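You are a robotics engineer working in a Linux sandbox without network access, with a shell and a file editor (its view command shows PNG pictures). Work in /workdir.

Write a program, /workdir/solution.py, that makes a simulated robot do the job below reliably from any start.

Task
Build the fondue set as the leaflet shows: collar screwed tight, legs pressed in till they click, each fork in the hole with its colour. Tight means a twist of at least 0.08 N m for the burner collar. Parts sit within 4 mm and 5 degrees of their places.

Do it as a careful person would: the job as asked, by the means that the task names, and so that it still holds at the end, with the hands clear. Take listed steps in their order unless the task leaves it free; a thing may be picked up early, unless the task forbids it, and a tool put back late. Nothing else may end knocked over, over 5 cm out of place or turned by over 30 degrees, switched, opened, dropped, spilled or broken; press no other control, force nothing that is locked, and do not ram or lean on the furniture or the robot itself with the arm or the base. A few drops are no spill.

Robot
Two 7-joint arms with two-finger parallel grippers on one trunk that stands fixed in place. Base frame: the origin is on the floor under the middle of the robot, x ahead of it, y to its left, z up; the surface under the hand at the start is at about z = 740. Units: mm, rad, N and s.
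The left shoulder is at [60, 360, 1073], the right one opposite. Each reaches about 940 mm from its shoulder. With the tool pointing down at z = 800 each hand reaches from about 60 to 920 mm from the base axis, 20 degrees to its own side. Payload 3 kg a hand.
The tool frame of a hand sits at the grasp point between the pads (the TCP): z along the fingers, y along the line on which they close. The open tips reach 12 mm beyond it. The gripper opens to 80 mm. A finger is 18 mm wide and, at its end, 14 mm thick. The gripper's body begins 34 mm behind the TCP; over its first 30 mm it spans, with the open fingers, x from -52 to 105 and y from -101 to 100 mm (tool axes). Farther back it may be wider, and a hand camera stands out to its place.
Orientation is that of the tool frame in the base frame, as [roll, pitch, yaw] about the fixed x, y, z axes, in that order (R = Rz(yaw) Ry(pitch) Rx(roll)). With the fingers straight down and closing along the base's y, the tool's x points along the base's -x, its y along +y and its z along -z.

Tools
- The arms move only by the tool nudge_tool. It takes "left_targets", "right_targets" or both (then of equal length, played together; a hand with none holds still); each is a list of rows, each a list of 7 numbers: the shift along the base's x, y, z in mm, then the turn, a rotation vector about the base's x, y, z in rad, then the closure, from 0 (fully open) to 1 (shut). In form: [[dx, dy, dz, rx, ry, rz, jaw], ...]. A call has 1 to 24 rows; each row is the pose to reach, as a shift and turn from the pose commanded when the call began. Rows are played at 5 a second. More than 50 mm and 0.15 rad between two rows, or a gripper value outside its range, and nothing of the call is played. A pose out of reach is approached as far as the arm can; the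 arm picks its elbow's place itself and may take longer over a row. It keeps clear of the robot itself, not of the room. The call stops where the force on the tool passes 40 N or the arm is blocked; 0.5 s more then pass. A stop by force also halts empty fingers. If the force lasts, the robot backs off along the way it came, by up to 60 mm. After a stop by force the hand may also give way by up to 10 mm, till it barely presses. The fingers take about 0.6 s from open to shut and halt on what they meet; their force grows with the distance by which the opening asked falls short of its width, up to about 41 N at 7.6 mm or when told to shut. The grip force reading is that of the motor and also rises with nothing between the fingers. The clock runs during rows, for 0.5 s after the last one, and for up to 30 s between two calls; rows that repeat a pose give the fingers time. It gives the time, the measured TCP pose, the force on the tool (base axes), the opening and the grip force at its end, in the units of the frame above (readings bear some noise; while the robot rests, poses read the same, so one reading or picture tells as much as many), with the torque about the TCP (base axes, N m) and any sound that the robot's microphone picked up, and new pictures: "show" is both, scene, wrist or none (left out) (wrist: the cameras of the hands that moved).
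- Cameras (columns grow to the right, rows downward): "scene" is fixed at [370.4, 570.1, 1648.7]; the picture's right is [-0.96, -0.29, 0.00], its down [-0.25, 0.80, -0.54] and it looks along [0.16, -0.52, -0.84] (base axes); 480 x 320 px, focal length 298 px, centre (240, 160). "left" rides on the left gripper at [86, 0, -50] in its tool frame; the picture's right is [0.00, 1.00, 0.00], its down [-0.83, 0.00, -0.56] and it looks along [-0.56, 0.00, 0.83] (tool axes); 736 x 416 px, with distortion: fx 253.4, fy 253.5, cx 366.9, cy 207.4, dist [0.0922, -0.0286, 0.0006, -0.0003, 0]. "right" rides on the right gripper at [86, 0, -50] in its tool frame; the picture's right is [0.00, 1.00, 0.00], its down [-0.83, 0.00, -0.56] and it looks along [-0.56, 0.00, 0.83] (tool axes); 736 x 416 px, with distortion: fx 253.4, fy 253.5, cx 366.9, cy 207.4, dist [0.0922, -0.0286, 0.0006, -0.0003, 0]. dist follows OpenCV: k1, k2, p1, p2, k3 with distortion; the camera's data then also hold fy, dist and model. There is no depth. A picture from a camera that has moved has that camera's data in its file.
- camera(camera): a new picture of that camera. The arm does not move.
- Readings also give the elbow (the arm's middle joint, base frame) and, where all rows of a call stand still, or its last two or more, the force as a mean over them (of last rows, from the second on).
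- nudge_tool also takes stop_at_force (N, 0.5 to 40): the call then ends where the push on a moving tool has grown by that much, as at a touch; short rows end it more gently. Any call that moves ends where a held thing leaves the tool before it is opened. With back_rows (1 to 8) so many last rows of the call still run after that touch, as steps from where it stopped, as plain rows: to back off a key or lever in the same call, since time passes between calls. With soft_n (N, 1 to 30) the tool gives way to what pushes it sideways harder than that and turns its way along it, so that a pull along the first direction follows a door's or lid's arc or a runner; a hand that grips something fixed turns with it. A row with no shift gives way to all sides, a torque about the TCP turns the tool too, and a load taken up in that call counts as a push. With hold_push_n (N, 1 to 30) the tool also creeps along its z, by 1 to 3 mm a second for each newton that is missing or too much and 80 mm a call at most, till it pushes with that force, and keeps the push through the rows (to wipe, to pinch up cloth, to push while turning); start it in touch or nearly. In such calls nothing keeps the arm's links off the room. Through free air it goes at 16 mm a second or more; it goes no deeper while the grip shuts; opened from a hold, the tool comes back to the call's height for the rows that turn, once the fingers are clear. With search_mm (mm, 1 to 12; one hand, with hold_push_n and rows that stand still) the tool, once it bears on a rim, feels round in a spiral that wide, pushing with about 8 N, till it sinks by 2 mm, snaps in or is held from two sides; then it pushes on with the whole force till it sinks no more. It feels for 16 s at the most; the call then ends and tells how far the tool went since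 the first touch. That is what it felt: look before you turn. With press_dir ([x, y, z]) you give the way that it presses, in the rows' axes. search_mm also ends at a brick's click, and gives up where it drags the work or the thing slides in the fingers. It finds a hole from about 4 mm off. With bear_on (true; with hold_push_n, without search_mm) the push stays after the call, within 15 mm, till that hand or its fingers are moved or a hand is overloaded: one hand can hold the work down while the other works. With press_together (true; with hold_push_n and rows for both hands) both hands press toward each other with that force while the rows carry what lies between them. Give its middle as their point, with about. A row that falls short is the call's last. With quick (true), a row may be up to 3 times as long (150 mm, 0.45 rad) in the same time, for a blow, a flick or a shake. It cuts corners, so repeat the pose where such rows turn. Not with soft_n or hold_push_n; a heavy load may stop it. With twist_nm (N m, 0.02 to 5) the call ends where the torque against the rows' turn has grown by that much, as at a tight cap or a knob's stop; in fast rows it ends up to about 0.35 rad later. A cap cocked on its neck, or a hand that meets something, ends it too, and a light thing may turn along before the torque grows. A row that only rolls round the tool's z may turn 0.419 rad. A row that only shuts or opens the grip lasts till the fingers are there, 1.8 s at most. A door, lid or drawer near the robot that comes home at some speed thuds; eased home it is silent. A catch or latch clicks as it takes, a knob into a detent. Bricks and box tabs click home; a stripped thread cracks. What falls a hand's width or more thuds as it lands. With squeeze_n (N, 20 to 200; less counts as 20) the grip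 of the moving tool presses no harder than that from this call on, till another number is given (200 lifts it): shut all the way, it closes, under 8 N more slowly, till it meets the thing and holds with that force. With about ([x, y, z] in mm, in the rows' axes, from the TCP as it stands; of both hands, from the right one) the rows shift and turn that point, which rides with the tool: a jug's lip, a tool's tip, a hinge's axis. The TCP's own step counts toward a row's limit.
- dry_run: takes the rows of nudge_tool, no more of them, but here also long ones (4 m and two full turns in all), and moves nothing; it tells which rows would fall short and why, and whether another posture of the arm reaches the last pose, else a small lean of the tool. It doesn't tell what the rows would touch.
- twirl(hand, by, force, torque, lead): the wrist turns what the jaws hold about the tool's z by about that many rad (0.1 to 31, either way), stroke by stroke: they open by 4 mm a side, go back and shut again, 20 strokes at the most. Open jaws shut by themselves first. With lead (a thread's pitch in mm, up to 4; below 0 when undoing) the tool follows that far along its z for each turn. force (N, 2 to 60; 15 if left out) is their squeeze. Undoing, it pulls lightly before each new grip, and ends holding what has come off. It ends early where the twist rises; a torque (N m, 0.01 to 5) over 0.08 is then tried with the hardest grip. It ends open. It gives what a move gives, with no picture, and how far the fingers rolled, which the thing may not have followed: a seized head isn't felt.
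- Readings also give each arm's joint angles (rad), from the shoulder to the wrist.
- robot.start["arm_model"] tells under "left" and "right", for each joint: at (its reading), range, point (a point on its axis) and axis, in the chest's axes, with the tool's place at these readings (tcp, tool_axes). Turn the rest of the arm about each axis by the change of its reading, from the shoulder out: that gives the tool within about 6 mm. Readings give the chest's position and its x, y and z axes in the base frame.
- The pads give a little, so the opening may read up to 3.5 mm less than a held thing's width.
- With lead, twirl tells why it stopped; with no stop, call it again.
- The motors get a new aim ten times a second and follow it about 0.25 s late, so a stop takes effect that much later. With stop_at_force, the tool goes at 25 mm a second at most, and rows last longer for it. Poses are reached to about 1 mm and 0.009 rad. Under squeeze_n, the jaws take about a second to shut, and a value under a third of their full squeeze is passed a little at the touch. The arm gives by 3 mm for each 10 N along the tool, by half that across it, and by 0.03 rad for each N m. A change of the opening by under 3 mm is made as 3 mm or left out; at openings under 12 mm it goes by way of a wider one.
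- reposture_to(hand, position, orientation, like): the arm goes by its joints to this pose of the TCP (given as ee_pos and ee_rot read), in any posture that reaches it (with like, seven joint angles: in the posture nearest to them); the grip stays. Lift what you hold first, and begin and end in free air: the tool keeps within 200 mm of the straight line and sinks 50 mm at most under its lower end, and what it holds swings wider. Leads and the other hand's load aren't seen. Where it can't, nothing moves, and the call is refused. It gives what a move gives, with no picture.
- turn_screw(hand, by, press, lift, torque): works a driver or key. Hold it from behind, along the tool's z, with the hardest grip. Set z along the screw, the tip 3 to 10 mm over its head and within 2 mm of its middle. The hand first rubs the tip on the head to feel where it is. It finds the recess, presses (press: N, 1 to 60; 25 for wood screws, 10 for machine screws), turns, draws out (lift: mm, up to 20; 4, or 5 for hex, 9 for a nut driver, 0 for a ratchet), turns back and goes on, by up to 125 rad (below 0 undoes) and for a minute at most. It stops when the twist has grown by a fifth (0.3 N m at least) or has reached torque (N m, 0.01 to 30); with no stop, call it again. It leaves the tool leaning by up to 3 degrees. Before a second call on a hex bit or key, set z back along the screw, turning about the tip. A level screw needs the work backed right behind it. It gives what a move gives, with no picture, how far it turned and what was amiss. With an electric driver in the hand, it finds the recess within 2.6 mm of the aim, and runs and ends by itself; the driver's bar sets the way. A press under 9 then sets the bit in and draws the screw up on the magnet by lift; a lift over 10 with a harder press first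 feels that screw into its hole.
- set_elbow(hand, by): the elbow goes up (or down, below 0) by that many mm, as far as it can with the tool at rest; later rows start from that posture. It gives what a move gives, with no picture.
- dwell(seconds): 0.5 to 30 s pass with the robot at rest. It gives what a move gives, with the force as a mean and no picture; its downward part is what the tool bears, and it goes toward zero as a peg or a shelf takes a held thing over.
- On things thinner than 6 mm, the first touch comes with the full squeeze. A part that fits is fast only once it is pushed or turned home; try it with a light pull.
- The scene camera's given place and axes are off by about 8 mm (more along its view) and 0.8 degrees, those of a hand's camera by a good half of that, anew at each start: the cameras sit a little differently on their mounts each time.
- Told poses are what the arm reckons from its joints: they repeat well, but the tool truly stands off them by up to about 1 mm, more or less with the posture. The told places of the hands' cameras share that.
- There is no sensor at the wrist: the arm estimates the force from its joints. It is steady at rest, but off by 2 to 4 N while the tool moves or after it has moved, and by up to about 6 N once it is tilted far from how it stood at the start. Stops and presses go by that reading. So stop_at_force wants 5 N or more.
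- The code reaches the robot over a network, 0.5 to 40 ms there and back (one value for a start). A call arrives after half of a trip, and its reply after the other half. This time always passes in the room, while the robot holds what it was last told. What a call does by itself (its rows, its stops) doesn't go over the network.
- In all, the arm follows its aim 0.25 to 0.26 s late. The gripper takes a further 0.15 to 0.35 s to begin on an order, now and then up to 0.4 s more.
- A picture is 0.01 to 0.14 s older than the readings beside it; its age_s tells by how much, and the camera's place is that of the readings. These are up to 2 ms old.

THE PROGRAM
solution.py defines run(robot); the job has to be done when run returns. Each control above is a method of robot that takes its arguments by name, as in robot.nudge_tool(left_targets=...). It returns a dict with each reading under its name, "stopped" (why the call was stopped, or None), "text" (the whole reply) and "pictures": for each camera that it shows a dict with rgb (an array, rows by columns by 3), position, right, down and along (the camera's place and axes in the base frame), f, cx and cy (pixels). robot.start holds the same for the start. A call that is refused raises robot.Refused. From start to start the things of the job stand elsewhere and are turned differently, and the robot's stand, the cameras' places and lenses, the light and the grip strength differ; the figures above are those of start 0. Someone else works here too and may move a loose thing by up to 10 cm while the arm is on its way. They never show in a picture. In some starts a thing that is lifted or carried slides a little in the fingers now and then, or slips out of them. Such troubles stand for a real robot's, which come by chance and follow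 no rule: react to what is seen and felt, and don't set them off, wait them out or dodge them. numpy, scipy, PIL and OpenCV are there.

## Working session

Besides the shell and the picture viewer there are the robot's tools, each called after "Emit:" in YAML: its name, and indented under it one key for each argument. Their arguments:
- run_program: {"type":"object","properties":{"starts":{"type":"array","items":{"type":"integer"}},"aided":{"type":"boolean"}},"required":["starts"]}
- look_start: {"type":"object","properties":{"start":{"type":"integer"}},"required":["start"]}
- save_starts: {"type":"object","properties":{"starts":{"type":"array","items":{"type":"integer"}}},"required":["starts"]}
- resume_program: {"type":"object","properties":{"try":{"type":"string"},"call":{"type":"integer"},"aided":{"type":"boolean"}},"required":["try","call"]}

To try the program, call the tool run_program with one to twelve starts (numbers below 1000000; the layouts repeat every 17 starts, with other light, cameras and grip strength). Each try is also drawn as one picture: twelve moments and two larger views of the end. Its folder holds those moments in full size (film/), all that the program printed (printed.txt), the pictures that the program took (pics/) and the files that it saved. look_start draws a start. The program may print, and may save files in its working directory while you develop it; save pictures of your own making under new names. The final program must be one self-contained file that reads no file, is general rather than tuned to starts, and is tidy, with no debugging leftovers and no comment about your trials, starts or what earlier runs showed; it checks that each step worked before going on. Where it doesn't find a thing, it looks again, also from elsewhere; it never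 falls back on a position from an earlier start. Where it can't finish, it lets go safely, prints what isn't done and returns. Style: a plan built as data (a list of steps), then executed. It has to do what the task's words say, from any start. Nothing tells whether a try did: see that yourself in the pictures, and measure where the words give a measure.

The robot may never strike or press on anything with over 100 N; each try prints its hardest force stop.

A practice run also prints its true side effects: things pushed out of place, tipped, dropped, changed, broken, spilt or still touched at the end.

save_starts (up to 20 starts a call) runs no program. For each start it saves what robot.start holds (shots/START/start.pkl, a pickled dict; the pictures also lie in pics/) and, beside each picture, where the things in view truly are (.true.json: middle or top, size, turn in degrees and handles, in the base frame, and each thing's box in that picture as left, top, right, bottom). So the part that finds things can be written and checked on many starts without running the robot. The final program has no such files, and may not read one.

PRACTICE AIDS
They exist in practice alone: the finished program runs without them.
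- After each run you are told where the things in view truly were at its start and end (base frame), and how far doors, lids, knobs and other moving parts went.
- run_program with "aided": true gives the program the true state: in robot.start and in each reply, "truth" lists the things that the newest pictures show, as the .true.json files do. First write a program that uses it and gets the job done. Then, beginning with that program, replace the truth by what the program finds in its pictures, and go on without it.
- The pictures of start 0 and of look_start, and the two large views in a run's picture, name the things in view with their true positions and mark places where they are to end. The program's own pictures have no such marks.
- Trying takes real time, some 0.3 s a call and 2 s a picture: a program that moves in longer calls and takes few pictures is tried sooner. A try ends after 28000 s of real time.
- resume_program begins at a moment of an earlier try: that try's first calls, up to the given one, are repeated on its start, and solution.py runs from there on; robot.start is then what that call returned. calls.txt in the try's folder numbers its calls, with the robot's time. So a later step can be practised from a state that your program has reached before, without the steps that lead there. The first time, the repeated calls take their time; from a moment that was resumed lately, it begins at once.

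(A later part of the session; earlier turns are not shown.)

```bash
cd /workdir; cat src/30_arm.py src/40_scene.py
```

```text
# ---------------------------------------------------------------------------------------------- arms

FULL_OPENING = 80.0
TRUNK_FRONT = 200.0
GIVE = 0.5          # of the arm under a push, in mm for each N
FINGER = np.concatenate([box_skin((-9, 0, -6), (9, 14, 12), 3.6), box_skin((-10, 2, -34), (10, 14, -10), 5)])
FINGER[:, 1] *= 1 + (12 - FINGER[:, 2]) / 58
PALM = np.concatenate([
    box_skin((-21, -101, -107), (21, 101, -34), 7), box_skin((-22, -95, -140), (22, 95, -107), 12),
    box_skin((-52, -16, -80), (-21, 16, -36), 6), box_skin((73, -15, -78), (107, 15, -48), 6),
    np.concatenate([box_skin((x, -5, -112 + x / 2), (x + 10, 5, -96 + x / 2)) for x in range(21, 72, 10)])])
# Balls that stand for the arm: a joint, how far back from it along the link, how far aside along its axis, the radius.
LINK_BALLS = np.array([
    (6, 50, 0, 47), (6, 100, 0, 48), (6, 145, 0, 48),
    (5, 0, 0, 56), (5, 0, 45, 56), (5, 0, 82, 53), (5, 60, 70, 52), (5, 120, 60, 52), (5, 180, 35, 58), (5, 240, 5, 60), (5, 300, 0, 60),
    (3, 0, -55, 60), (3, 0, 0, 60), (3, 0, 55, 60), (2, 20, 0, 62), (2, 110, 0, 62), (2, 200, 0, 62)])
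LINK_RADII = LINK_BALLS[:, 3].astype(float)
BALL = unit(box_skin((-1, -1, -1), (1, 1, 1), 0.25))


def hand_skin(opening):
    finger = FINGER + (0, opening / 2, 0)
    return np.r_[finger, finger * (1, -1, 1), PALM]


class Arm:
    """One arm: its readings, its kinematics and the calls that move it."""

    def __init__(self, robot, name, readings):
        self.robot, self.name, self.readings = robot, name, readings
        model = robot.start["arm_model"][name]
        chest = shift(*robot.start["chest position"])
        chest[:3, :3] = np.transpose(robot.start["chest axes"])
        self.points, self.axes = apply(chest, model["point"]), unit(rotate(chest, model["axis"]))
        self.zero, (self.low, self.high) = np.array(model["at"], float), np.transpose(model["range"])
        self.tool_at_zero = chest @ shift(*model["tcp"])
        self.tool_at_zero[:3, :3] = Rotation.from_matrix(chest[:3, :3] @ np.transpose(model["tool_axes"])).as_matrix()
        self.outward = np.sign(self.axes[6] @ self.tool_at_zero[:3, 2])      # the way in which the roll axes point
        self.shoulder = self.points[0]
        self.side = np.sign(self.shoulder[1])
        picture = robot.start["pictures"][name]
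        camera = shift(*picture["position"])
        camera[:3, :3] = Rotation.from_matrix(np.transpose([picture[key] for key in ("right", "down", "along")])).as_matrix()
        self.mount = inverse(self.pose) @ camera
        self.jaw = 0.0
        self.held = self.grip = None        # the thing in the hand, and the tool's pose in that thing's frame
        self.sounds = ""                    # heard since the thing was gripped

    def reading(self, key):
        return np.array(self.readings[f"{self.name}_{key}"], float)

    @property
    def pose(self):
        pose = shift(*self.reading("ee_pos"))
        pose[:3, :3] = Rotation.from_euler("xyz", self.reading("ee_rot")).as_matrix()
        return pose

    @property
    def joints(self):
        return self.reading("joint angles")

    @property
    def opening(self):
        return float(self.reading("opening"))

    def chain(self, joints):
        """For a stack of postures: a point on each joint's axis, the axes, and the tool's pose."""
        motion, points, axes = np.eye(4), [], []
        for point, axis, angles in zip(self.points, self.axes, (joints - self.zero).T):
            motion = motion @ shift(*point) @ turn(axis, angles) @ shift(*-point)
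            points.append(apply(motion, [point])[:, 0])
            axes.append(rotate(motion, [axis])[:, 0])
        return np.stack(points, 1), np.stack(axes, 1), motion @ self.tool_at_zero

    def links(self, joints):
        """Centres of the balls (LINK_RADII) that stand for the arm behind the gripper."""
        points, axes, _ = self.chain(joints)
        joint, back, aside, _ = LINK_BALLS.T
        return points[:, joint] - self.outward * back[:, None] * axes[:, joint - joint % 2] + aside[:, None] * axes[:, joint]

    def skin(self):
        balls = self.links(self.joints[None])[0, :, None] + LINK_RADII[:, None, None] * BALL
        return np.r_[apply(self.pose, hand_skin(self.opening)), balls.reshape(-1, 3)]

    def track(self, poses, joints, rounds=10):
        """Postures near the given ones for a stack of tool poses, and their leeway to the joints' limits (< 0: out of reach)."""
        low, high = np.maximum(self.low, [-9, -9, -9, 0.5, -9, -9, -9]), self.high
        for k in range(rounds):
            points, axes, tool = self.chain(joints)
            miss = np.c_[(spot(poses) - spot(tool)) / 300, turn_between(tool, poses)][..., None]
            jacobian = np.concatenate([np.cross(axes, spot(tool)[:, None] - points) / 300, axes], -1).swapaxes(1, 2)
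            ease = 0.5 * (np.exp((low - joints) / 0.3) - np.exp((joints - high) / 0.3)) - joints * (0, 0, 0.25, 0, 0.02, 0, 0)
            ease = (np.clip(ease, -0.3, 0.3) * (k < rounds - 4))[..., None]
            gram = jacobian @ jacobian.swapaxes(1, 2) + 1e-3 * np.eye(6)
            step = (ease + jacobian.swapaxes(1, 2) @ np.linalg.solve(gram, miss - jacobian @ ease))[..., 0]
            joints = np.clip(joints + step / np.maximum(1, length(step) / 0.6)[:, None], low - 0.3, high + 0.3)
        return joints, np.where(length(miss[..., 0]) < 0.01, np.minimum(joints - low, high - joints).min(1), -1)

    def solve(self, poses):
        """The easiest posture for each of a stack of tool poses, and its leeway."""
        away = spot(poses) - 150 * poses[:, :3, 2] - self.shoulder
        best, leeway = np.zeros((len(poses), 7)), np.full(len(poses), -2.0)
        for roll in (0.0, 1.5, -1.5):
            todo = np.flatnonzero((leeway < 0.3) & (length(away) < 825) & ((roll == 0) | (poses[:, 2, 2] > -0.9)))
            if not len(todo):
                continue
            joints = np.tile([0.0, 0.2, 0.0, 1.9, roll, 0.9, (self.low[6] + self.high[6]) / 2], (len(todo), 1))
            joints[:, 0] = np.arctan2(away[todo, 1], away[todo, 0]) * self.outward
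            joints[:, 6] += heading(inverse(self.chain(joints)[2]) @ poses[todo]) * self.outward
            joints, found = self.track(poses[todo], joints, 20)
            better = found > leeway[todo] + 0.1
            best[todo[better]], leeway[todo[better]] = joints[better], found[better]
        return best, leeway

    def finds_held_at(self, pose):
        self.held.pose, self.grip = pose, inverse(pose) @ self.pose

    def rows(self, poses, jaw=None):
        start = self.pose
        closure = np.full(len(poses), self.jaw if jaw is None else jaw)
        return np.c_[spot(poses) - spot(start), turn_between(start, poses), closure].tolist()

    def call(self, control, **arguments):
        try:
            reply = getattr(self.robot, control)(**arguments)
        except self.robot.Refused as refusal:
            raise Refusal(f"the {self.name} arm declined: {refusal}") from refusal
        self.readings.update(reply)
        self.sounds += str(reply.get("heard", ""))
        if self.held:
            self.held.pose = self.pose @ inverse(self.grip)
            if "left the tool" in reply["text"]:
                self.stay(5)        # the fingers may catch it again
            if self.jaw == 1 and self.opening < 1.2:
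                self.held.pose = raised(self.held.pose, -1000)      # somewhere below
                self.held.lost, self.held = True, None
                raise Trouble("it slipped out of the fingers")
        if "leant on" in reply["text"]:
            raise Trouble(f"the {self.name} arm touched something")
        return reply

    def play(self, poses, **options):
        """Moves through the poses, one row each unless that is too long; returns the reply of the last call made."""
        poses = np.concatenate([glide(start, end, 46, eased=False) for start, end in zip([self.pose, *poses], poses)])
        for some in np.array_split(poses, -(-len(poses) // 21)):
            reply = self.call("nudge_tool", **{f"{self.name}_targets": self.rows(some)}, **options)
            if reply["stopped"] or length(spot(self.pose) - spot(some[-1])) > 15:
                break
        return reply

    def is_at(self, pose, mm, rad):
        return length(spot(self.pose) - spot(pose)) < mm and length(turn_between(self.pose, pose)) < rad

    def reaches(self, poses, mm, rad):
        """Moves through free air; tells whether the hand has come that close to the last pose."""
        stopped = self.play(poses)["stopped"]
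        if stopped:
            raise Trouble(f"the {self.name} arm was stopped: {stopped}")
        return self.is_at(poses[-1], mm, rad)

    def move(self, goal, pace=25.0):
        """Moves along a straight line and makes sure that the hand has arrived."""
        if not any(self.reaches(np.r_[glide(self.pose, goal, pace), [goal]], mm, rad) for mm, rad in ((2.5, 0.025), (6, 0.05))):
            raise Trouble(f"the {self.name} arm fell short")

    def feel(self, goal, force=8.0, pace=4.0):
        """Moves slowly toward the goal; tells whether something was met."""
        return bool(self.play(glide(self.pose, goal, pace, eased=False), stop_at_force=force)["stopped"])

    def stay(self, rows, **options):
        return self.call("nudge_tool", **{f"{self.name}_targets": [[0, 0, 0, 0, 0, 0, self.jaw]] * rows}, **options)

    def ease_off(self):
        """Takes back a downward push."""
        for _ in range(3):
            push = self.reading("ft_force")[2]
            if push > 4:
                self.play(raised(self.pose, GIVE * push * np.array([0.5, 1, 1])))

    def set_opening(self, opening, **options):
        self.jaw = float(np.clip(1 - opening / FULL_OPENING, 0, 1))
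        return self.stay(3, **options)

    def take_posture(self, joints):
        """Moves the elbow while the tool stays about where it is; the arm may decline."""
        with suppress(Refusal):
            self.call("reposture_to", hand=self.name, position=self.reading("ee_pos").tolist(),
                      orientation=self.reading("ee_rot").tolist(), like=joints.tolist())


def paced(distance, angle, pace, eased=True):
    """Shares of a way, one for each row, such that no row is longer than pace."""
    count = int(np.ceil(max(distance / pace, angle / (0.003 * max(pace, 20)), 1e-3))) + 2 * eased
    middles = np.arange(count) + 0.5
    steps = np.minimum(1, np.minimum(middles, count - middles) / 2) if eased else np.ones(count)
    return np.cumsum(steps) / steps.sum()


def glide(start, goal, pace, eased=True):
    """Rows along the straight line between two poses."""
    offset, rotation = spot(goal) - spot(start), turn_between(start, goal)
    shares = paced(length(offset), length(rotation), pace, eased)
    return shift(*(spot(start) + shares[:, None] * offset).T) @ turn(rotation, shares) @ shift(*-spot(start)) @ start


# --------------------------------------------------------------------------------------------- scene

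@dataclass(eq=False)
class Thing:
    kind: Kind
    pose: np.ndarray
    seat: np.ndarray = None         # once it is built in: its pose in the board's frame
    lost: bool = False              # it has fallen or been moved, and pose is only where it last was
    doubts: int = 0                 # how often a close look has failed to make it out
    places: list = field(default_factory=list)      # the poses from which it was taken and for which it was meant
    tried: list = field(default_factory=list)       # the arms and grips that have gone for it

    @property
    def cloud(self):
        return apply(self.pose, self.kind.skin)

    @property
    def centre(self):
        return apply(self.pose, [self.kind.middle])[0]

    @property
    def toppled(self):
        return self.kind in TUMBLED and lean(self.pose) > 0.6


class Scene:
    """The robot, the table and what is known of the things on it."""

    def __init__(self, robot):
        readings = dict(robot.start)
        self.robot = robot
        self.arms = [Arm(robot, name, readings) for name in ("left", "right")]
        self.level = TABLE_LEVEL
        self.floor = TABLE_LEVEL + 130      # the hands stay above this until the things are known
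        self.low, self.high = np.array([300.0, -690.0]), np.array([900.0, 700.0])
        self.things, self.board = [], None

    def partner(self, arm):
        return self.arms[arm is self.arms[0]]

    def built(self, *kinds):
        names = [kind.name for kind in kinds]
        return [thing for thing in self.things if thing.seat is not None and (not kinds or thing.kind.name in names)]

    def loose(self, kind):
        return [thing for thing in self.things if thing.seat is None and thing.kind is kind]

    def others(self, *things):
        return [thing for thing in self.things if thing not in things]

    def place_board(self, pose):
        for thing in self.built():
            thing.pose = pose @ thing.seat

    def set_seat(self, thing, seat):
        """Notes that a thing is built in, or with None that it is not. The board's edges under built things do not show."""
        thing.seat, bare = seat, np.ones(len(BOARD.edges), bool)
        for part in self.built()[1:]:
            bare &= cKDTree(apply(part.seat, part.kind.skin)).query(BOARD.edges[:, :3])[0] > 5
        self.board.kind = replace(BOARD, outlines=[BOARD.edges[bare]], hub=0)
        self.place_board(self.board.pose)

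    def look(self, arm):
        picture = self.robot.camera(camera=arm.name)["pictures"][arm.name]
        skin = np.concatenate([each.skin() for each in self.arms])
        return View(picture, arm.pose, arm.mount, arm.name, skin[length(skin - spot(arm.pose @ arm.mount)) > 45])

    def expose(self, views, *things, allowance=10.0):
        """Prepares views for a look at these things: all the others may hide them."""
        clutter = np.concatenate([np.zeros((0, 3))] + [thing.cloud for thing in self.others(*things)])
        for view in views:
            view.hide_behind(clutter, allowance)

    def fit(self, views, guess, *things):
        """Improves and judges a guess about these things, if enough of them shows; returns the guess."""
        self.expose(views, *things)
        if max(view.edge_support(guess.kind.edges, guess.pose)[1] for view in views) >= 0.05:
            guess.veils = {view: view.veil for view in views}
            home_in(views, guess)
            with remounted(views, adjust(views, [guess])):
                guess.merit = likeness(views, guess.kind, guess.best, close=True)
        return guess


class Room:
    """What one arm has to keep clear of."""

    def __init__(self, scene, arm, things, mind_partner=True):
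        self.scene, self.arm = scene, arm
        self.trees = [(cKDTree(np.concatenate([thing.cloud for thing in things])), 0)] if things else []
        if mind_partner:
            self.trees.append((cKDTree(scene.partner(arm).skin()), 45))

    def distances(self, points, far):
        """From each point to the table, the walls beside and behind it and the things, but far at the most."""
        x, y, z = np.moveaxis(points, -1, 0)
        gaps = np.minimum(np.minimum(z - self.scene.floor, far), np.minimum(y - self.scene.low[1], self.scene.high[0] - x))
        for tree, berth in self.trees:
            near = ((points > tree.mins - far - berth) & (points < tree.maxes + far + berth)).all(-1)
            gaps[near] = np.minimum(gaps[near], tree.query(points[near], distance_upper_bound=far + berth)[0] - berth)
        return gaps

    def gaps(self, poses, joints, skin, far):
        """The least clearance of the hand's skin and of the arm at each pose."""
        points = apply(poses, skin)
        hand = np.minimum(self.distances(points, far), points[..., 0] - TRUNK_FRONT).min(-1)
        links = self.distances(self.arm.links(joints), far + 80) - LINK_RADII - 9
        return np.minimum(hand, links.min(-1))


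# -------------------------------------------------------------------------------------------- travel

def moving_skin(arm):
    skin = hand_skin(arm.opening)[::2]
    return np.r_[skin, apply(inverse(arm.grip), arm.held.kind.skin)] if arm.held else skin


def crossing(arm, start, start_joints, end, end_joints, pace, straight):
    """Rows that turn the tool as the joints would, on a straight line or else on the joints' own arc."""
    offset = spot(end) - spot(start)
    swing = max(np.abs(end_joints - start_joints).max(), length(turn_between(start, end)))
    shares = np.r_[0, paced(1.3 * length(offset), 1.2 * swing, pace)][:, None]
    joints = start_joints + shares * (end_joints - start_joints)
    poses = arm.chain(joints)[2]
    errors = [np.r_[spot(want) - spot(got), turn_between(got, want)] for want, got in ((start, poses[0]), (end, poses[-1]))]
    errors = (1 - shares) * errors[0] + shares * errors[1]
    places = spot(start) + shares * offset if straight else spot(poses) + errors[:, :3]
    poses = turn(errors[:, 3:]) @ poses
    poses[:, :3, 3] = places
    return poses[1:], joints[1:]


def route(room, goal, posture):
    """The lowest way up, across and down to a goal that keeps its distance: poses, and a posture for each."""
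    arm = room.arm
    start, skin = arm.pose, moving_skin(arm)
    margin, pace = (20, 28) if arm.held else (35, 44)
    ends, postures = np.array([start, goal]), np.array([arm.joints, posture])
    allowed = np.minimum(room.gaps(ends, postures, skin, 10), 10) - 2
    best, widest = None, 6
    heights = spot(ends)[:, 2]
    sags = (1, 0.5, 0) if arm.held and np.ptp(heights) > 60 else (0,)
    for rise, sag, (straight, pull) in product((0, 30, 65, 110, 170, 240), sags, ((True, 0), (False, 0), (False, 0.15))):
        vias = ends.copy()
        vias[:, :2, 3] += pull * (arm.shoulder[:2] + (420, 0) - spot(ends)[:, :2])
        vias[:, 2, 3] = heights.max() + rise + sag * (heights - heights.max())
        tops, leeway = arm.track(vias, postures)
        if leeway.min() < 0.02:
            continue
        up, down = glide(start, vias[0], pace), glide(vias[1], goal, pace)
        rising, sinking = np.linspace(postures[0], tops[0], len(up)), np.linspace(tops[1], posture, len(down))
        across, joints = crossing(arm, vias[0], tops[0], vias[1], tops[1], pace, straight)
        joints, leeway = arm.track(across, joints)
        gap = room.gaps(across, joints, skin, margin).min() if leeway.min() >= 0.02 else 0
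        if gap > widest and (np.array([room.gaps(*way, skin, 10).min() for way in ((up, rising), (down, sinking))]) >= allowed).all():
            best, widest = (np.r_[up, across, down], np.r_[rising, joints, sinking]), gap
            if gap >= margin - 1:
                break
    if best is None:
        raise Trouble(f"the {arm.name} arm finds no way")
    return best


def mend_posture(room, planned):
    """Brings the elbow back to where it was planned, if there is room for the swing that this gives the tool."""
    arm, skin = room.arm, moving_skin(room.arm)
    planned = arm.track(arm.pose[None], planned[None], 4)[0][0]
    if np.abs(arm.joints - planned).max() > 0.25:
        points = apply(arm.chain(np.linspace(arm.joints, planned, 7))[2], skin)
        if length(points - points[0]).max() < room.gaps(arm.pose[None], arm.joints[None], skin, 45)[0] - 8:
            arm.take_posture(planned)
    return np.abs(arm.joints - planned).max() < 0.5


def travel(scene, arm, goal, posture=None):
    """Takes the hand, with what it holds, to a pose in free air. Where the arm strays from the plan, it plans anew."""
    if posture is None:
        posture = arm.solve(goal[None])[0][0]
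    room = Room(scene, arm, scene.others(arm.held))
    for _ in range(4):
        poses, postures = route(room, goal, posture)
        swing = np.cumsum(np.abs(np.diff(postures, axis=0)).max(1))
        *stretches, last = np.array_split(np.arange(len(poses)), np.searchsorted(swing, np.arange(0.6, swing[-1] - 0.15, 0.6)) + 1)
        if all(arm.reaches(poses[rows], 12, 0.1) and mend_posture(room, postures[rows[-1]]) for rows in stretches if len(rows)):
            if arm.reaches(np.r_[poses[last], [goal]], 12, 0.1):
                break
    if length(spot(goal) - spot(arm.pose)) > 20:
        raise Trouble(f"the {arm.name} arm fell short")
    mend_posture(room, posture)
    if not arm.is_at(goal, 2.5, 0.025):
        arm.move(goal, 10)


def park(scene, arm):
    home = shift(370, max(620 * arm.side, scene.low[1] + 190), scene.level + 360) @ DOWN
    if length(spot(arm.pose) - spot(home)) > 20:
        travel(scene, arm, home)


def from_eye(arm, eyes, azimuths, tilts):
    """Tool poses that put the camera at the eyes; at tilt 0 the fingers point down, below 0 the camera looks up more."""
    return shift(*np.moveaxis(np.asarray(eyes, float), -1, 0)) @ turn(Z, azimuths) @ turn(Y, tilts) @ DOWN @ shift(*-spot(arm.mount))


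def look_at(scene, arm, point, earlier=(), distances=(150, 210, 280, 360), elevation=0.6):
    """A view of a point from as near as the arm can get, if possible at right angles to the earlier views."""
    azimuth, slope, distance = (grid.ravel() for grid in np.meshgrid(np.arange(24) * np.pi / 12, (0.4, 0.6, 0.85, 1.15), distances))
    sights = np.c_[np.cos(slope) * np.cos(azimuth), np.cos(slope) * np.sin(azimuth), -np.sin(slope)]
    eyes = point - distance[:, None] * sights
    room = Room(scene, arm, scene.others(arm.held))
    rays = point - np.linspace(45, distance, 50).T[..., None] * sights[:, None]
    costs = distance / 200 + np.abs(slope - elevation) + 5.0 * (room.distances(rays, 9).min(-1) < 9)
    for view in earlier:
        costs += 2.5 * (unit(sights[:, :2]) @ unit((point - spot(view.camera))[:2])) ** 2
    index, swing, tilt = (grid.ravel() for grid in np.meshgrid(np.arange(len(eyes)), (0, 0.6, -0.6), (0.2, 0, -0.35, -0.7)))
    tools = from_eye(arm, eyes[index], azimuth[index] + swing, tilt)
    x, y, depth = (sights[index, None] @ (tools @ arm.mount)[:, :3, :3])[:, 0].T
    costs = costs[index] + 0.4 * np.abs(swing) + 0.3 * np.abs(tilt) + 0.5 * np.abs(y / depth)
    framed = (np.abs(x) < 0.9 * depth) & (y > -0.5 * depth) & (y < 0.25 * depth) & (length(spot(tools) - arm.shoulder) < 950)
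    order = np.flatnonzero(framed)[np.argsort(costs[framed])]
    for some in np.array_split(order, len(order) // 60 + 1):
        joints, leeway = arm.solve(tools[some])
        for tool, posture in zip(tools[some][leeway > 0.2], joints[leeway > 0.2]):
            if room.gaps(tool[None], posture[None], moving_skin(arm), 25)[0] >= 25:
                with suppress(Trouble):
                    travel(scene, arm, tool, posture)
                    return scene.look(arm)
    raise Refusal(f"the {arm.name} camera cannot get a view")


# -------------------------------------------------------------------------------------------- survey

ABSENT = 0.2        # a part with less likeness than this is not there
LIKELY = 0.3        # the least likeness that is worth a closer look
PRESENT = 0.42      # the least likeness, in close views, of a part that is where it should be
SURE = 0.5          # the likeness at which a part that is searched for needs no second look
INVENTORY = [(POT, 1), (RING, 1), (RAIL, 1), (BOWL, 3), (LEAFLET, 1), (LEG_BLOCK, 1), *((kind, 1) for kind in FORKS.values()),
             (CUP, 1), (BURNER, 1), (COLLAR, 1), (SNUFFER, 1)]


def nearest_arm(scene, point):
    arm = min(scene.arms, key=lambda each: length(point - each.shoulder))
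    park(scene, scene.partner(arm))
    return arm


def sweep_table(scene, aside=0):
    """Views of the whole table."""
    views = []
    for arm, (inner, outer) in zip(scene.arms, ((90, 400), (-200, -540))):
        park(scene, scene.partner(arm))
        for x, y, tilt in ((430, inner, 0.25), (590, inner, 0.03), (590, outer, 0.03), (430, outer, 0.25)):
            eye = x + abs(aside) / 2, max(y + aside, scene.low[1] + 150), scene.level + 315
            travel(scene, arm, from_eye(arm, eye, 0, tilt))
            views.append(scene.look(arm))
    scene.expose(views)
    return views


def calibrate_cameras(scene, rough, far):
    """Looks at the board from all sides with both cameras; tells whether the views agree on it."""
    views = []
    for arm in scene.arms[::-1]:
        park(scene, scene.partner(arm))
        target = spot(rough) + (-20, 40 * arm.side, 0)
        azimuth = np.arctan2(*(target - arm.shoulder)[1::-1])
        for swing, tilt, distance in ((0, -0.35, 280), (-1.2, 0, 250), (0, 0.3, 250), (1.2, 0, 250)):
            tool = from_eye(arm, target, azimuth + swing * arm.side, tilt)
            tool = shift(*-distance * (tool @ arm.mount)[:3, 2]) @ tool
            tool = raised(tool, max(0, scene.floor + 35 - spot(tool)[2]))
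            if arm.solve(tool[None])[1][0] > 0.1:
                travel(scene, arm, tool)
                views.append(scene.look(arm))
    scene.expose(views)
    merit, pose, mounts = calibrate(views, far, [rough, rough @ turn(Z, np.pi)])
    if merit > 0.45:
        for arm in scene.arms:
            arm.mount = mounts[arm.name]
        scene.board = Thing(BOARD, pose, np.eye(4))
        scene.things.append(scene.board)
        scene.level = spot(pose)[2] - BOARD_TOP
    return scene.board is not None


def find(scene, views, kind, count):
    """The poses of count parts of a kind; where the views leave doubt, it takes closer ones and adds them."""
    rest, low, high = raised(kind.rest, scene.level), scene.low + (5, 30), scene.high - 30
    for attempt in range(3):
        scene.expose(views)
        found = search(views, kind, rest, low, high, count + 1)
        merits = [merit for merit, _ in found] + [0] * (count + 1)
        if merits[count - 1] > max(SURE - 0.06 * attempt, merits[count] * (1.1 - 0.05 * attempt)):
            return [pose for _, pose in found[:count]]
        for merit, pose in found[count - 1:] if merits[count - 1] > LIKELY else ():
            if merit > merits[count - 1] - 0.1:
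                point = apply(pose, [kind.middle])[0]
                views.append(look_at(scene, nearest_arm(scene, point), point, views[-1:] * attempt, (250, 320, 400), 1.0))
        if merits[count - 1] <= LIKELY:
            views += sweep_table(scene, (70, -70, 35)[attempt])
    raise Trouble(f"the {kind.name} cannot be found")


def survey(scene):
    """Calibrates the cameras and finds everything on the table."""
    for aside in (0, 70, -70):
        views = sweep_table(scene, aside)
        low, high = table_outline(views, scene.level)
        if any(calibrate_cameras(scene, pose, views) for _, pose in search(views, BOARD, raised(BOARD.rest, scene.level), low, high, 2)):
            break
    else:
        raise Trouble("the board cannot be found")
    for view in views:
        view.mount = next(arm.mount for arm in scene.arms if arm.name == view.hand)
    scene.low, scene.high = table_outline(views, scene.level)
    for kind, count in INVENTORY:
        for pose in find(scene, views, kind, count):
            scene.things.append(Thing(kind, pose))
            if kind is LEG_BLOCK:
                scene.things += [Thing(LEG, pose @ hole) for hole in BLOCK_HOLES]
    racks = np.array([scene.loose(kind)[0].pose for kind in FORKS.values()]) @ inverse(FORK_IN_RACK)
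    scene.things.append(Thing(FORK_RACK, shift(*np.median(spot(racks), 0)) @ turn(Z, np.median(heading(racks)))))
    scene.floor = scene.level
```

```bash
cd /workdir; cat src/50_grips.py src/55_fallen.py
```

```text
# --------------------------------------------------------------------------------------------- grips

@dataclass(eq=False)
class Grip:
    pose: np.ndarray                # the tool's pose in the part's frame
    width: float                    # of the part between the pads
    opening: float                  # of the fingers on the way in and out
    cost: float


def grips(places, tips, width, spare, yaws=(0,), tilts=(0, 0.3, -0.3), cost=0.0):
    """Grips at each of the places (poses on the part's foot), with the fingertips at the height tips."""
    return [Grip(place @ shift(z=tips + 12 * np.cos(tilt) + 9 * abs(np.sin(tilt))) @ turn(Z, yaw) @ turn(Y, tilt) @ DOWN,
                 width, width + spare, cost + 1.5 * abs(tilt)) for place, yaw, tilt in product(places, yaws, tilts)]


def rim(radius, *degrees):
    """Places on a circle, with their y along the radius."""
    return [turn(Z, np.radians(angle - 90)) @ shift(y=radius) for angle in degrees]


def slant_grips(heights, degrees, width, spare, cost=0.0, yaws=(0,)):
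    """Grips on a part's axis, from along it (0 degrees) to across it and beyond; above 0 the camera is toward its top."""
    return [Grip(shift(z=height) @ turn(Z, yaw) @ turn(Y, np.radians(angle)) @ DOWN @ shift(z=-4), width, width + spare,
                 cost + max(height - 170, 0) / 80) for height, angle, yaw in product(heights, degrees, yaws)]


def lying_grips(heights, tilts, cost, yaws=(0, np.pi)):
    """Grips on a leg or a fork that lies on a top, with the fingertips just clear of that."""
    return [replace(grip, pose=inverse(shift(height, 0, 6.2) @ LYING) @ grip.pose)
            for height, grip in product(heights, grips(MIDDLE, 1.7, 12.4, 14, yaws, tilts, cost))]


MIDDLE, BOTH_WAYS = [np.eye(4)], (0, np.pi)
GRIPS = {
    BURNER: grips(MIDDLE, 15, 53, 16, np.radians([0, 30, -30, 180, 150, -150])),
    CUP: grips(MIDDLE, 25, 44, 16),
    COLLAR: grips(MIDDLE, 11, 58, 16, tilts=(0,)) + grips(MIDDLE, 11, 58, 16, tilts=(0.3, -0.3), cost=20),
    SNUFFER: grips(MIDDLE, 12, 16, 16),
    LEG: grips(MIDDLE, 68, 12.4, 14, tilts=(0, 0.25, -0.25)) + lying_grips((78,), (0, 0.35, -0.35, 0.7, -0.7), 2),
    RING: grips(rim(60, 22.5, 67.5), 2, 32, 14, BOTH_WAYS, (0, 0.15, -0.15)),
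    POT: grips(rim(70.5, 45, -45), 52, 3, 16, BOTH_WAYS) + grips(rim(70.5, 67.5, -67.5, 112.5, -112.5, 135, -135, 180), 52, 3, 16, BOTH_WAYS, cost=0.3),
    BOWL: grips(MIDDLE, 25, 56, 12, tilts=(0, 0.3, -0.3, 0.55, -0.55, 0.8, -0.8))
    + grips(rim(26.4, 90), 27, 3, 12, BOTH_WAYS, cost=0.4),
    RAIL: [grip for x in (0, -20, -40, -55, -70, -85, 40, 55, 70, 85)
           for grip in grips([shift(x)], 24, 44, 14, BOTH_WAYS, (0, 0.35, -0.35, 0.6, -0.6, 0.8, -0.8), abs(x) / 30)],
    # At 74 degrees the hand's camera sees the tines and the hole between the fingers.
    **dict.fromkeys(FORKS.values(), slant_grips((203, 188, 170, 152, 137), (74,), 12.3, 7) + lying_grips((200, 175, 150), (-0.28,), 0.8, (0,))
                    + slant_grips((200, 145), (105, 90, 60, 45, -90, -70, -50), 12.3, 7, 3) + lying_grips((200, 150), (0, 0.5, -0.5), 3.5)),
}
GRIPS[RAIL] += [replace(grip, pose=grip.pose @ turn(X, side), cost=grip.cost + 1.5)
                for grip in GRIPS[RAIL] if grip.pose[2, 2] < -0.9 for side in (0.12, -0.12)]
# Grips that only serve to get a fallen part onto a clear spot, or back onto its foot.
SLANTS = [side * angle for side in (1, -1) for angle in (22, 30, 38, 46, 54, 64, 76, 90, 105, 120, 135, 150, 165, 180)]
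RESCUE_GRIPS = {
    **GRIPS,
    BURNER: slant_grips((14,), SLANTS, 53, 14, 0, np.arange(24) * np.pi / 12),
    CUP: slant_grips((18,), SLANTS, 44, 14),
    COLLAR: slant_grips((14,), SLANTS, 58, 14, 0, (0, np.pi / 12)),
    SNUFFER: slant_grips((21,), SLANTS, 16, 14) + slant_grips((8,), SLANTS, 34, 14, 1),
    BOWL: slant_grips((30, 21), SLANTS, 56, 14),
    LEG: lying_grips((20, 35, 52, 70, 86), np.linspace(-1, 1, 9), 0),
    **dict.fromkeys(FORKS.values(), lying_grips((130, 145, 160, 175, 190, 206), np.linspace(-1, 1, 9), 0)),
}


def clear_of_itself(choices):
    """Leaves out the grips in which the hand would meet the part anywhere but between the fingers."""
    def fits(tree, grip):
        return tree.query(apply(grip.pose, PALM))[0].min() > 4 and tree.query(apply(grip.pose, hand_skin(grip.opening)))[0].min() > 1

    return {kind: list(filter(partial(fits, cKDTree(kind.skin)), choice)) for kind, choice in choices.items()}


GRIPS, RESCUE_GRIPS = clear_of_itself(GRIPS), clear_of_itself(RESCUE_GRIPS)
STANDOFF = 100.0
LEAST_SPARE = 6.0       # by so much the fingers are wider open than the part, where there is no room for more


class Stance:
    """The ways in which an arm might hold a part at one pose: each grip with each turn that leaves the part the same.

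    The costs come from the joints at first; the clearance is added only for the ways that get checked.
    """

    def __init__(self, room, kind, pose, choice, tried=()):
        self.room, self.choice = room, choice
        count = kind.folds or 24
        if not kind.folds and lean(pose) > 0.2:
            pose = pose @ turn(Z, np.arctan2(pose[2, 1], pose[2, 0]))
        self.poses = pose @ turn(Z, np.arange(count) * 2 * np.pi / count)
        self.tools = self.poses @ np.array([grip.pose for grip in choice])[:, None]
        self.costs, self.checked = np.full(self.tools.shape[:2], np.inf), set()
        self.postures = np.zeros(self.costs.shape + (2, 7))
        level = (self.tools[..., 2, 2] < 0.15) & (np.abs(self.tools[..., 2, 1]) < 0.13)
        if level.any():
            arm, tools = room.arm, self.tools[level]
            joints, leeway = arm.solve(tools)
            above, leeway_above = arm.track(raised(tools, STANDOFF), joints)
            leeway = np.minimum(leeway, leeway_above + 0.02)
            costs = 5 * np.maximum(0.35 - leeway, 0) + 0.1 * np.abs(joints[:, 6] - (arm.low[6] + arm.high[6]) / 2) - 0.2 * joints[:, 3]
            costs += 0.003 * np.maximum(-arm.side * spot(tools)[:, 1] - 100, 0)
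            self.costs[level], self.postures[level] = np.where(leeway > 0.06, costs + 0.6, np.inf), np.stack([joints, above], 1)
        self.costs += [[0.8 * tried.count((room.arm, grip))] for grip in choice]

    def check(self, way):
        """Adds the clearance to the cost of a way; tells whether that was news."""
        if way in self.checked:
            return False
        self.checked.add(way)
        heights = np.array([3, 12, 35, 65, STANDOFF])
        low, high = self.postures[way]
        skin = hand_skin(self.choice[way[0]].width + LEAST_SPARE)
        gaps = self.room.gaps(raised(self.tools[way], heights), low + np.outer(heights / STANDOFF, high - low), skin, 12)
        clear = gaps.min() >= 2 and apply(self.tools[way], skin)[:, 2].min() > self.room.scene.floor + 0.5
        self.costs[way] += 0.2 * (12 - gaps[1:].min()) + max(4 - gaps.min(), 0) if clear else np.inf
        return True


@dataclass
class Hold:
    """A way to hold a part at a pose."""
    arm: Arm
    grip: Grip
    pose: np.ndarray
    posture: np.ndarray             # of the arm, STANDOFF above that
    cost: float


def cheapest(*stances):
    """The Hold at the first stance whose grip suits all the stances best, or None."""
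    first = stances[0]
    while True:
        totals = sum(stance.costs.min(1) for stance in stances) + [grip.cost for grip in first.choice]
        best = np.argmin(totals)
        if np.isinf(totals[best]):
            return None
        ways = [(best, np.argmin(stance.costs[best])) for stance in stances]
        if not any([stance.check(way) for stance, way in zip(stances, ways)]):
            return Hold(first.room.arm, first.choice[best], first.poses[ways[0][1]], first.postures[ways[0]][1], totals[best])


def best_of(holds):
    return min(filter(None, holds), key=lambda hold: hold.cost, default=None)


def free_spots(scene, thing, wish, pitch=None):
    """Poses in which the thing could rest on a clear part of the table, the nearest to a wished place first."""
    kind = thing.kind
    rest = turn(Y, np.pi / 2 * (kind in RODS) if pitch is None else pitch)
    rest = raised(rest, -apply(rest, kind.skin)[:, 2].min())
    yaws = np.arange(1 if kind.folds != 1 and lean(rest) < 0.1 else 12) * np.pi / 6
    x, y, yaw = (grid.ravel() for grid in np.meshgrid(np.arange(scene.low[0] + 50, 820, 35), np.arange(-560, 600, 35), yaws))
    poses = shift(x, y, scene.level) @ turn(Z, yaw) @ shift(*-apply(rest, [kind.middle])[0, :2]) @ rest
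    outline = apply(poses, kind.skin[::1 + len(kind.skin) // 40])
    tree = cKDTree(np.concatenate([other.cloud[::3, :2] for other in scene.others(thing)]))
    gaps = np.minimum(tree.query(outline[..., :2], distance_upper_bound=50)[0], outline[..., 0] - scene.low[0]).min(-1).clip(0, 50)
    costs = length(np.c_[x, y] - wish[:2]) - 4 * gaps
    return poses[gaps > 22][np.argsort(costs[gaps > 22])]


def some_of(spots, count):
    """The first few spots, and ever fewer of the later ones."""
    picks = (np.arange(count) ** 1.6).astype(int)
    return spots[picks[picks < len(spots)]]


def stances(scene, thing, pose, choice=None, obstacles=None):
    """The Stance of each arm at a pose of the thing."""
    return [Stance(Room(scene, arm, obstacles or scene.others(thing), mind_partner=False), thing.kind, pose,
                   choice or GRIPS[thing.kind], thing.tried if pose is thing.pose else ()) for arm in scene.arms]


def plan_carry(scene, thing, goal, later=None):
    """How to take a thing to its goal: (Hold, None), or (Hold, pose on the table) if it has to be set down first.

    With later, the other things as they will stand by then, only such a first move is meant for now.
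    """
    picks, puts = stances(scene, thing, thing.pose), stances(scene, thing, goal, obstacles=later)
    direct = best_of(map(cheapest, stances(scene, thing, thing.pose, obstacles=later) if later else picks, puts))
    firsts, lasts = best_of(map(cheapest, picks)), best_of(map(cheapest, puts))
    if not firsts or not lasts:
        raise Trouble(f"no hand can {'put it in place' if firsts else 'take it'}")
    best, stop, worth = direct, None, direct.cost - 1.2 if direct else np.inf
    for tried, pose in enumerate(some_of(free_spots(scene, thing, (thing.centre + spot(goal)) / 2 - (80, 0, 0)), 90)):
        if worth < lasts.cost + 0.7 + 0.05 * tried:
            break
        stops = stances(scene, thing, pose, obstacles=later)
        second = best_of(map(cheapest, stops, puts))
        if second and second.cost < worth:
            first = best_of(map(cheapest, picks, stances(scene, thing, pose) if later else stops))
            if first and first.cost - firsts.cost < worth:
                best, stop, worth = first, pose, max(second.cost, first.cost - firsts.cost)
    if not best:
        raise Trouble("there is no way to carry it")
    return best, stop


def plan_rescue(scene, thing):
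    """How to get a fallen thing onto a clear spot: (Hold, pose there).

    A toppled one goes onto its foot, else onto the edge of that, from where it rights itself, else onto its side.
    """
    choice = RESCUE_GRIPS[thing.kind]
    picks = stances(scene, thing, thing.pose, choice)
    if not best_of(map(cheapest, picks)):
        raise Trouble("no hand can take it")
    wish = (thing.centre + (scene.low[0] + 180, 0, 0)) / 2
    upright = stances(scene, thing, free_spots(scene, thing, wish)[0], choice)
    for pitch in (0, 0.4, np.pi / 2) if thing.toppled else (None,):
        for pose in some_of(free_spots(scene, thing, wish, pitch), 20 if pitch else 8):
            stops = stances(scene, thing, pose, choice)
            hold = best_of(map(cheapest, picks, stops))
            if hold and (lean(pose) < 1 or not thing.toppled or best_of(map(cheapest, stops, upright))):
                return hold, pose
    raise Trouble("there is no way to carry it")


# ------------------------------------------------------------------------------------- fallen things

def height_map(scene, thing, corner, shape, gap):
    """How high the things reach on which this one may land, on a grid; it may get under the ring, unless it is the pot."""
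    points = np.concatenate([other.cloud for other in scene.others(thing, *scene.built(RING, POT) * (thing.kind is not POT))])
    cells = np.rint((points[:, :2] - corner) / gap).astype(int)
    inside = ((cells >= 0) & (cells < shape)).all(1)
    heights = np.full(shape, scene.level, np.float32)
    np.maximum.at(heights, tuple(cells[inside].T), points[inside, 2])
    return cv2.morphologyEx(heights, cv2.MORPH_CLOSE, np.ones((3, 3), np.uint8))


def attitudes(kind, step, steepest):
    """Poses of a part with its centre at the origin, about a step apart, that do not stand that centre too high."""
    quarter = int(np.pi / 2 / step) + 1
    pitches = np.arange(-2 * quarter * kind.folds, 2 * quarter + 1) * np.pi / 2 / quarter
    pitched = turn(Y, pitches[np.abs(pitches) < steepest]) @ shift(*-kind.skin.mean(0))
    heights = -apply(pitched, kind.skin)[..., 2].min(-1)
    for pose in pitched[heights < heights.min() + 35]:
        count = int(4 * quarter * (kind.folds or np.sin(lean(pose)))) + 1
        yield from turn(Z, np.arange(count) * 2 * np.pi / count) @ pose


def landings(scene, thing, kind, low, high, gap):
    """Stacks of poses in which a thing could have come to rest within a rectangle: borne on all sides of its centre."""
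    border, size = int(1.5 * kind.radius / gap) + 2, ((high - low) / gap).astype(int) + 1
    heights = height_map(scene, thing, low - border * gap, size + 2 * border, gap)
    for attitude in attitudes(kind, gap / kind.radius, 4 if thing.kind in (*TUMBLED, *RODS) else 0.6):
        skin = apply(attitude, kind.skin).astype(np.float32)
        skin = skin[np.argsort(skin[:, 2])]
        under = skin[np.unique(np.floor(skin[:, :2] / max(gap, kind.radius / 8)) @ (1, 1000), return_index=True)[1]]
        sectors = np.where(length(under[:, :2]) < 0.15 * kind.radius, 8, np.arctan2(under[:, 1], under[:, 0]) // (np.pi / 4) % 8).astype(int)
        bearing = np.zeros((9, *size), np.float32)
        for (i, j), z, sector in zip(np.rint(under[:, :2] / gap).astype(int) + border, under[:, 2], sectors):
            np.maximum(bearing[sector], heights[i:i + size[0], j:j + size[1]] - z, out=bearing[sector])
        top = bearing.max(0)
        borne = bearing > top - 0.55 * gap
        steady = borne[8] | np.all([borne[np.arange(k, k + 4) % 8].any(0) for k in range(8)], 0)
        yield (shift(*(low + gap * np.argwhere(steady)).T, top[steady]) @ attitude).astype(np.float32)


def evidence(views, edges, poses):
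    """How much speaks for each pose: edges that are borne out count for it, the others against."""
    return sum((support - 0.25) * share for support, share in (view.edge_support(edges, poses) for view in views)) / len(views)


def sift(views, kind, poses, count):
    """The likeliest of many poses, judged by ever more of the edges."""
    for (colour, points), view in product(kind.swatches, views):
        poses = poses[view.colour_at(colour, apply(poses, points[:2])).mean(-1) > 0.45 * (kind in RODS)]
    merits, order = np.zeros(len(poses)), np.random.default_rng(0).permutation(len(kind.edges))
    for view, rows in zip(views * 3, np.split(order, np.cumsum([6, 6, 12, 24, 48]))):
        if len(poses) > count and len(rows):
            merits = merits + len(rows) * evidence([view], kind.edges[rows], poses)
            best = np.argsort(-merits)[:max(count, len(poses) // 3)]
            poses, merits = poses[best], merits[best]
    return poses[:count]


def search_fallen(scene, thing, views, point, reach):
    """The evidence for the best pose of a thing that may lie in any way near a point, or in one of its places, and that pose."""
    kind = core = TUMBLED.get(thing.kind, thing.kind)
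    low, high = np.maximum(point[:2] - reach, scene.low), np.minimum(point[:2] + reach, scene.high)
    if kind is not RAIL and kind not in RODS:
        width = kind.skin[:, 1].max() + 1
        core = Kind(kind.name, kind.skin[length(kind.skin[:, :2]) < width], [kind.edges[length(kind.edges[:, :2]) < width]], folds=0)
    gap = 3 + core.radius / 100
    scene.expose(views, thing)
    for view, other in product(views, scene.others(thing)):
        if other.kind.outlines:
            view.blank_out(other.kind.edges, other.pose)
    poses = thing.places + [pose for _, pose in search(views, thing.kind, raised(kind.rest, scene.level), low, high, 2) if kind not in RODS]
    if thing is not scene.board:
        landed = np.concatenate([sift(views, core, stack, 10) for stack in landings(scene, thing, core, low, high, gap)])
        spins = turn(Z, np.arange(0, 2 * np.pi, gap / kind.radius) if kind.folds else [0])
        if thing.kind in TUMBLED:
            spins = np.r_[spins, shift(z=2 * core.middle[2]) @ turn(X, np.pi) @ spins]
        for pose in landed[best_apart(core, landed, evidence(views, core.edges, landed), 14)]:
            poses.append(pose @ spins[np.argmax(evidence(views, kind.edges, pose @ spins))])
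    known, found = cKDTree(np.concatenate([other.cloud for other in scene.others(thing, scene.board)])), [(0, None)]
    for pose in poses:
        guess = Guess(kind, pose, np.repeat((gap, gap / kind.radius), 3) * 0.7)
        home_in(views, guess, 3, 250)
        adjust(views, [guess], (2, 1.2))
        if np.mean(known.query(apply(guess.best, kind.skin))[0] < 3) < 0.3:
            tint = np.mean([[view.colour_at(colour, apply(guess.best, points)).mean() for colour, points in kind.swatches] for view in views])
            found.append((evidence(views, kind.edges, guess.best) * tint * (1.3 if lean(guess.best) < 0.1 else 1), guess.best))
    return max(found, key=lambda each: each[0])


def settled(scene, kind, pose):
    """A measured pose, made exact where it is nearly that of a part that stands or lies on the table."""
    clearance = apply(pose, kind.skin)[:, 2].min() - scene.level
    if abs(clearance) < 5 and lean(pose) < 0.06:
        return shift(*spot(pose)[:2], scene.level) @ turn(Z, heading(pose)) @ kind.rest
    return raised(pose, -clearance) if clearance < 3 else pose


def find_again(scene, thing):
    """Searches around the place where a thing was, then all over the table; what turns up gets a second look."""
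    def view_of(point, distances):
        with suppress(Refusal):
            views.append(look_at(scene, nearest_arm(scene, point), point, views[-1:], distances, 1.0))

    last = np.r_[thing.centre[:2], max(thing.centre[2], scene.level + 20)]
    grid = [np.r_[x, y, scene.level + 20] for x in scene.low[0] + np.array([130, 390]) for y in np.arange(scene.low[1] + 130, scene.high[1], 260)]
    views = []
    for point in [last, last, *sorted(grid, key=lambda each: length(each - last))]:
        del views[0 if point is not last else 2:]
        for _ in range(2):
            view_of(point, (290, 340, 400))
        weight, pose = search_fallen(scene, thing, views, point, 160) if len(views) > 1 else (0, None)
        if weight > 0.06:
            middle = apply(pose, [thing.kind.middle])[0]
            view_of(middle, (200, 260, 330))
            weight, pose = search_fallen(scene, thing, views, middle, 30)
        if weight > 0.1:
            thing.pose, thing.lost = settled(scene, thing.kind, pose), False
            return scene.place_board(scene.board.pose)
    raise Missing(f"the {thing.kind.name} cannot be found")
```

```bash
cd /workdir; cat src/60_skills.py
```

```text
# -------------------------------------------------------------------------------------------- skills

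def track(scene, thing, views, mm=4.0, least=PRESENT):
    """Refits a thing near where it was, if the views bear that out; returns the guess."""
    kind = TUMBLED[thing.kind] if thing.toppled else thing.kind
    guess = scene.fit(views, Guess(kind, thing.pose, (mm, mm, 0.7, 0.005, 0.005, mm / kind.radius)), thing)
    if not guess.refuted(least):
        thing.pose = guess.best
        scene.place_board(scene.board.pose)
    return guess


def refresh(scene, view, *known):
    """Refits the loose things near the camera, which may have been nudged."""
    for thing in scene.others(*known):
        if thing.seat is None and thing.kind.outlines and length(thing.centre - spot(view.camera)) < 260:
            track(scene, thing, [view], 1.5, SURE)


def slid_pose(arm, views, widest):
    """The likeliest pose of the held thing if it has slid down in the fingers, or swung by up to the widest angle."""
    drop, swing = (grid.ravel() for grid in np.meshgrid(np.arange(-6, 36, 1.5), np.arange(-widest, widest, 0.02)))
    poses = arm.pose @ shift(*np.outer(unit(-arm.pose[2, :3] * (1, 0, 1)), drop)) @ turn(Y, swing) @ inverse(arm.grip)
    return poses[np.argmax(likeness(views, arm.held.kind, poses, close=True) * fairness(views, arm.held, poses))]


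def fairness(views, thing, poses):
    """Makes poses count for less where less of the thing would show than where it is thought to be."""
    shown, usual = (sum(view.edge_support(thing.kind.edges, each)[1] for view in views) for each in (poses, thing.pose))
    return np.minimum(1, shown / (usual + 1e-6))


def gauge_grip(scene, arm, views):
    """Measures how the held thing lies in the fingers; returns the guess that fits. The first view is the hand's own."""
    thing, tool, alone, is_fork = arm.held, arm.pose, len(views) == 1, arm.held.kind in FORKS.values()
    if thing.kind is LEG and arm.opening < 8 and spot(arm.grip)[2] < 100:
        arm.finds_held_at(thing.pose @ shift(z=spot(arm.grip)[2] - 110))        # it hangs by its peg now
    if is_fork:
        views = views[1:]       # its own hand's camera sees it end on
        slack = (1.5, 0.7, 1.5, 0.03, 0.025, 0.03) if len(views) > 1 else (1.5, 0.4, 1.5, 0.004, 0.025, 0.004)
    else:
        slack = (2, 0.7, 2, 0.05, 0.04, 0.07) if arm.opening < 8 else (1.5, 0.5, 1.5, 0.012, 0.025, 0.012)
    kept = Guess(thing.kind, thing.pose, np.multiply(slack, (0.3, 1, 0.3, 0.7, 0.3, 0.7) if alone and arm.opening > 8 else 1), frame=tool)
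    if alone and thing.kind.awkward:
        return kept
    guess, merit = kept, (scene.fit(views, kept, thing).merit or 0) * fairness(views, thing, kept.best)
    if len(views) > is_fork:
        moved = scene.fit(views, Guess(thing.kind, slid_pose(arm, views, 0.4 if alone else 1.2), slack, frame=tool), thing)
        if (moved.merit or 0) * fairness(views, thing, moved.best) > max(merit + 0.1, PRESENT + 0.05):
            guess, merit = moved, moved.merit
    if merit > LIKELY:
        arm.finds_held_at(guess.best)
    else:
        kept.change[:] = 0
    return guess


def widest_opening(scene, thing, hold):
    """The opening of the fingers for the way down to a thing, as wide as its neighbours allow."""
    room, openings = Room(scene, hold.arm, scene.others(thing), False), np.linspace(hold.grip.opening, hold.grip.width + LEAST_SPARE, 5)
    tools = raised(hold.pose @ hold.grip.pose, np.array([3, 12, 35]))
    gaps = np.array([room.distances(apply(tools, hand_skin(opening)), 3.5).min() for opening in openings])
    return openings[np.argmax(gaps > gaps[-1] - 0.1)]


def take_hold(scene, thing, hold):
    """Comes down on a thing, looking at it all the way, and grips it."""
    arm, grip, opening = hold.arm, hold.grip, widest_opening(scene, thing, hold)
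    if any(each.held for each in scene.arms):
        raise Trouble("a hand is not free")
    park(scene, scene.partner(arm))
    thing.pose = planned = hold.pose
    thing.tried.append((arm, grip))
    thing.places.append(planned)
    arm.set_opening(opening)
    travel(scene, arm, raised(planned @ grip.pose, STANDOFF), hold.posture)
    above, least, views = thing.cloud[:, 2].max() - spot(planned @ grip.pose)[2] + 24, PRESENT - 0.07 * thing.doubts, []
    for height in (above, 0, 0):
        views = views[-1:] + [scene.look(arm)]
        seen = track(scene, thing, views[-1:], least=least)
        gone = (seen.merit or 0) < least if height else seen.refuted(min(least, ABSENT))
        if gone or length(thing.centre - apply(planned, [thing.kind.middle])[0]) > 10:
            thing.lost, thing.doubts = True, thing.doubts + 1
            raise Trouble("it is not where it was")
        track(scene, thing, views, 1.5)
        goal = raised(thing.pose @ grip.pose, height)
        if height:
            refresh(scene, views[-1], thing)
            arm.move(goal)
        elif length(spot(goal) - spot(arm.pose)) > 1.5:
            over = raised(goal, spot(arm.pose)[2] - spot(goal)[2])
            if length(spot(over) - spot(arm.pose)) > 1.5:
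                arm.move(over, 5)
            if arm.feel(goal):
                thing.lost = True
                raise Trouble("the fingers met something")
    arm.set_opening(0, squeeze_n=20 if thing.kind is CUP else 200)
    if not max(grip.width - 5, 1.5) < arm.opening < grip.width + 4:
        arm.set_opening(opening)
        thing.lost = True
        raise Trouble("the fingers missed it")
    taken = inverse(thing.pose) @ arm.pose
    taken = taken @ shift(y=spot(inverse(taken) @ grip.pose)[1])
    arm.grip = swung(taken, np.cross(taken[:3, 1], unit(grip.pose[:3, 1] * (1, 1, 0))), spot(taken))
    arm.held, arm.sounds = thing, ""


def pick(scene, thing, hold):
    take_hold(scene, thing, hold)
    hold.arm.move(raised(hold.arm.pose, 35), 12)
    view = scene.look(hold.arm)
    gauge_grip(scene, hold.arm, [view])
    refresh(scene, view, thing)


def hold_at(scene, arm, goal):
    """How the arm can put the held thing at a goal as it lies in the fingers, or None."""
    room = Room(scene, arm, scene.others(arm.held), mind_partner=False)
    return cheapest(Stance(room, arm.held.kind, goal, [Grip(arm.grip, arm.opening - 2, arm.opening, 0)]))


def bring_over(scene, arm, goal, height):
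    """Carries the held thing to a height above its goal; returns the goal, turned as suits the arm."""
    hold = hold_at(scene, arm, goal)
    if not hold:
        raise Trouble("it cannot be put there as it lies in the fingers")
    arm.held.places.append(hold.pose)
    travel(scene, arm, raised(hold.pose @ arm.grip, height), hold.posture)
    return hold.pose


def let_go(arm):
    """Opens the fingers a little and lifts them clear."""
    thing, arm.held = arm.held, None
    if arm.jaw == 1:
        arm.set_opening(arm.opening + (24 if thing.kind in FORKS.values() else 12))
    arm.move(raised(arm.pose, thing.cloud[:, 2].max() - spot(arm.pose)[2] + 60), 15)


def set_down(scene, arm, goal):
    """Puts the held thing on the table."""
    goal = bring_over(scene, arm, goal, 25)
    gauge_grip(scene, arm, [scene.look(arm)])
    arm.move(raised(goal @ arm.grip, 8))
    arm.feel(raised(goal @ arm.grip, -4), 6, 2)
    arm.held.pose, arm.held.tried = goal, []
    let_go(arm)


def put_aside(scene, arm):
    """Frees the hand: puts what it holds on the nearest clear part of the table that it can reach."""
    thing = arm.held
    goals = (goal for pitch in (None, np.pi / 2)[:1 + (thing.kind in TUMBLED)]
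             for goal in some_of(free_spots(scene, thing, thing.centre, pitch), 100) if hold_at(scene, arm, goal))
    for _, goal in zip(range(3), goals):
        with suppress(Trouble):
            set_down(scene, arm, goal)
        if not arm.held:
            return


def regain(scene, keep_hold):
    """After a mishap: lifts the hands, frees them unless they are to keep hold, and finds what has been lost."""
    for arm in scene.arms:
        if Room(scene, arm, scene.others(arm.held)).gaps(arm.pose[None], arm.joints[None], moving_skin(arm), 20)[0] < 20:
            for goal in raised(arm.pose, np.array([100, 60, 30])):
                with suppress(Trouble):
                    travel(scene, arm, goal, arm.track(goal[None], arm.joints[None])[0][0])
                    break
    for arm in scene.arms:
        if arm.held and not keep_hold:
            put_aside(scene, arm)
    for thing in scene.things:
        if thing.lost:
            find_again(scene, thing)


def persist(scene, action, *arguments, attempts=8):
    """Does an action, with fresh attempts after mishaps."""
    for attempt in range(attempts):
        try:
            if attempt or any(thing.lost for thing in scene.things) or any(arm.held for arm in scene.arms):
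                regain(scene, keep_hold=attempt % 2 == 1)
            return action(scene, *arguments)
        except Trouble as trouble:
            print(f"mishap: {trouble}")
            if attempt == attempts - 1 or isinstance(trouble, Missing):
                raise
```

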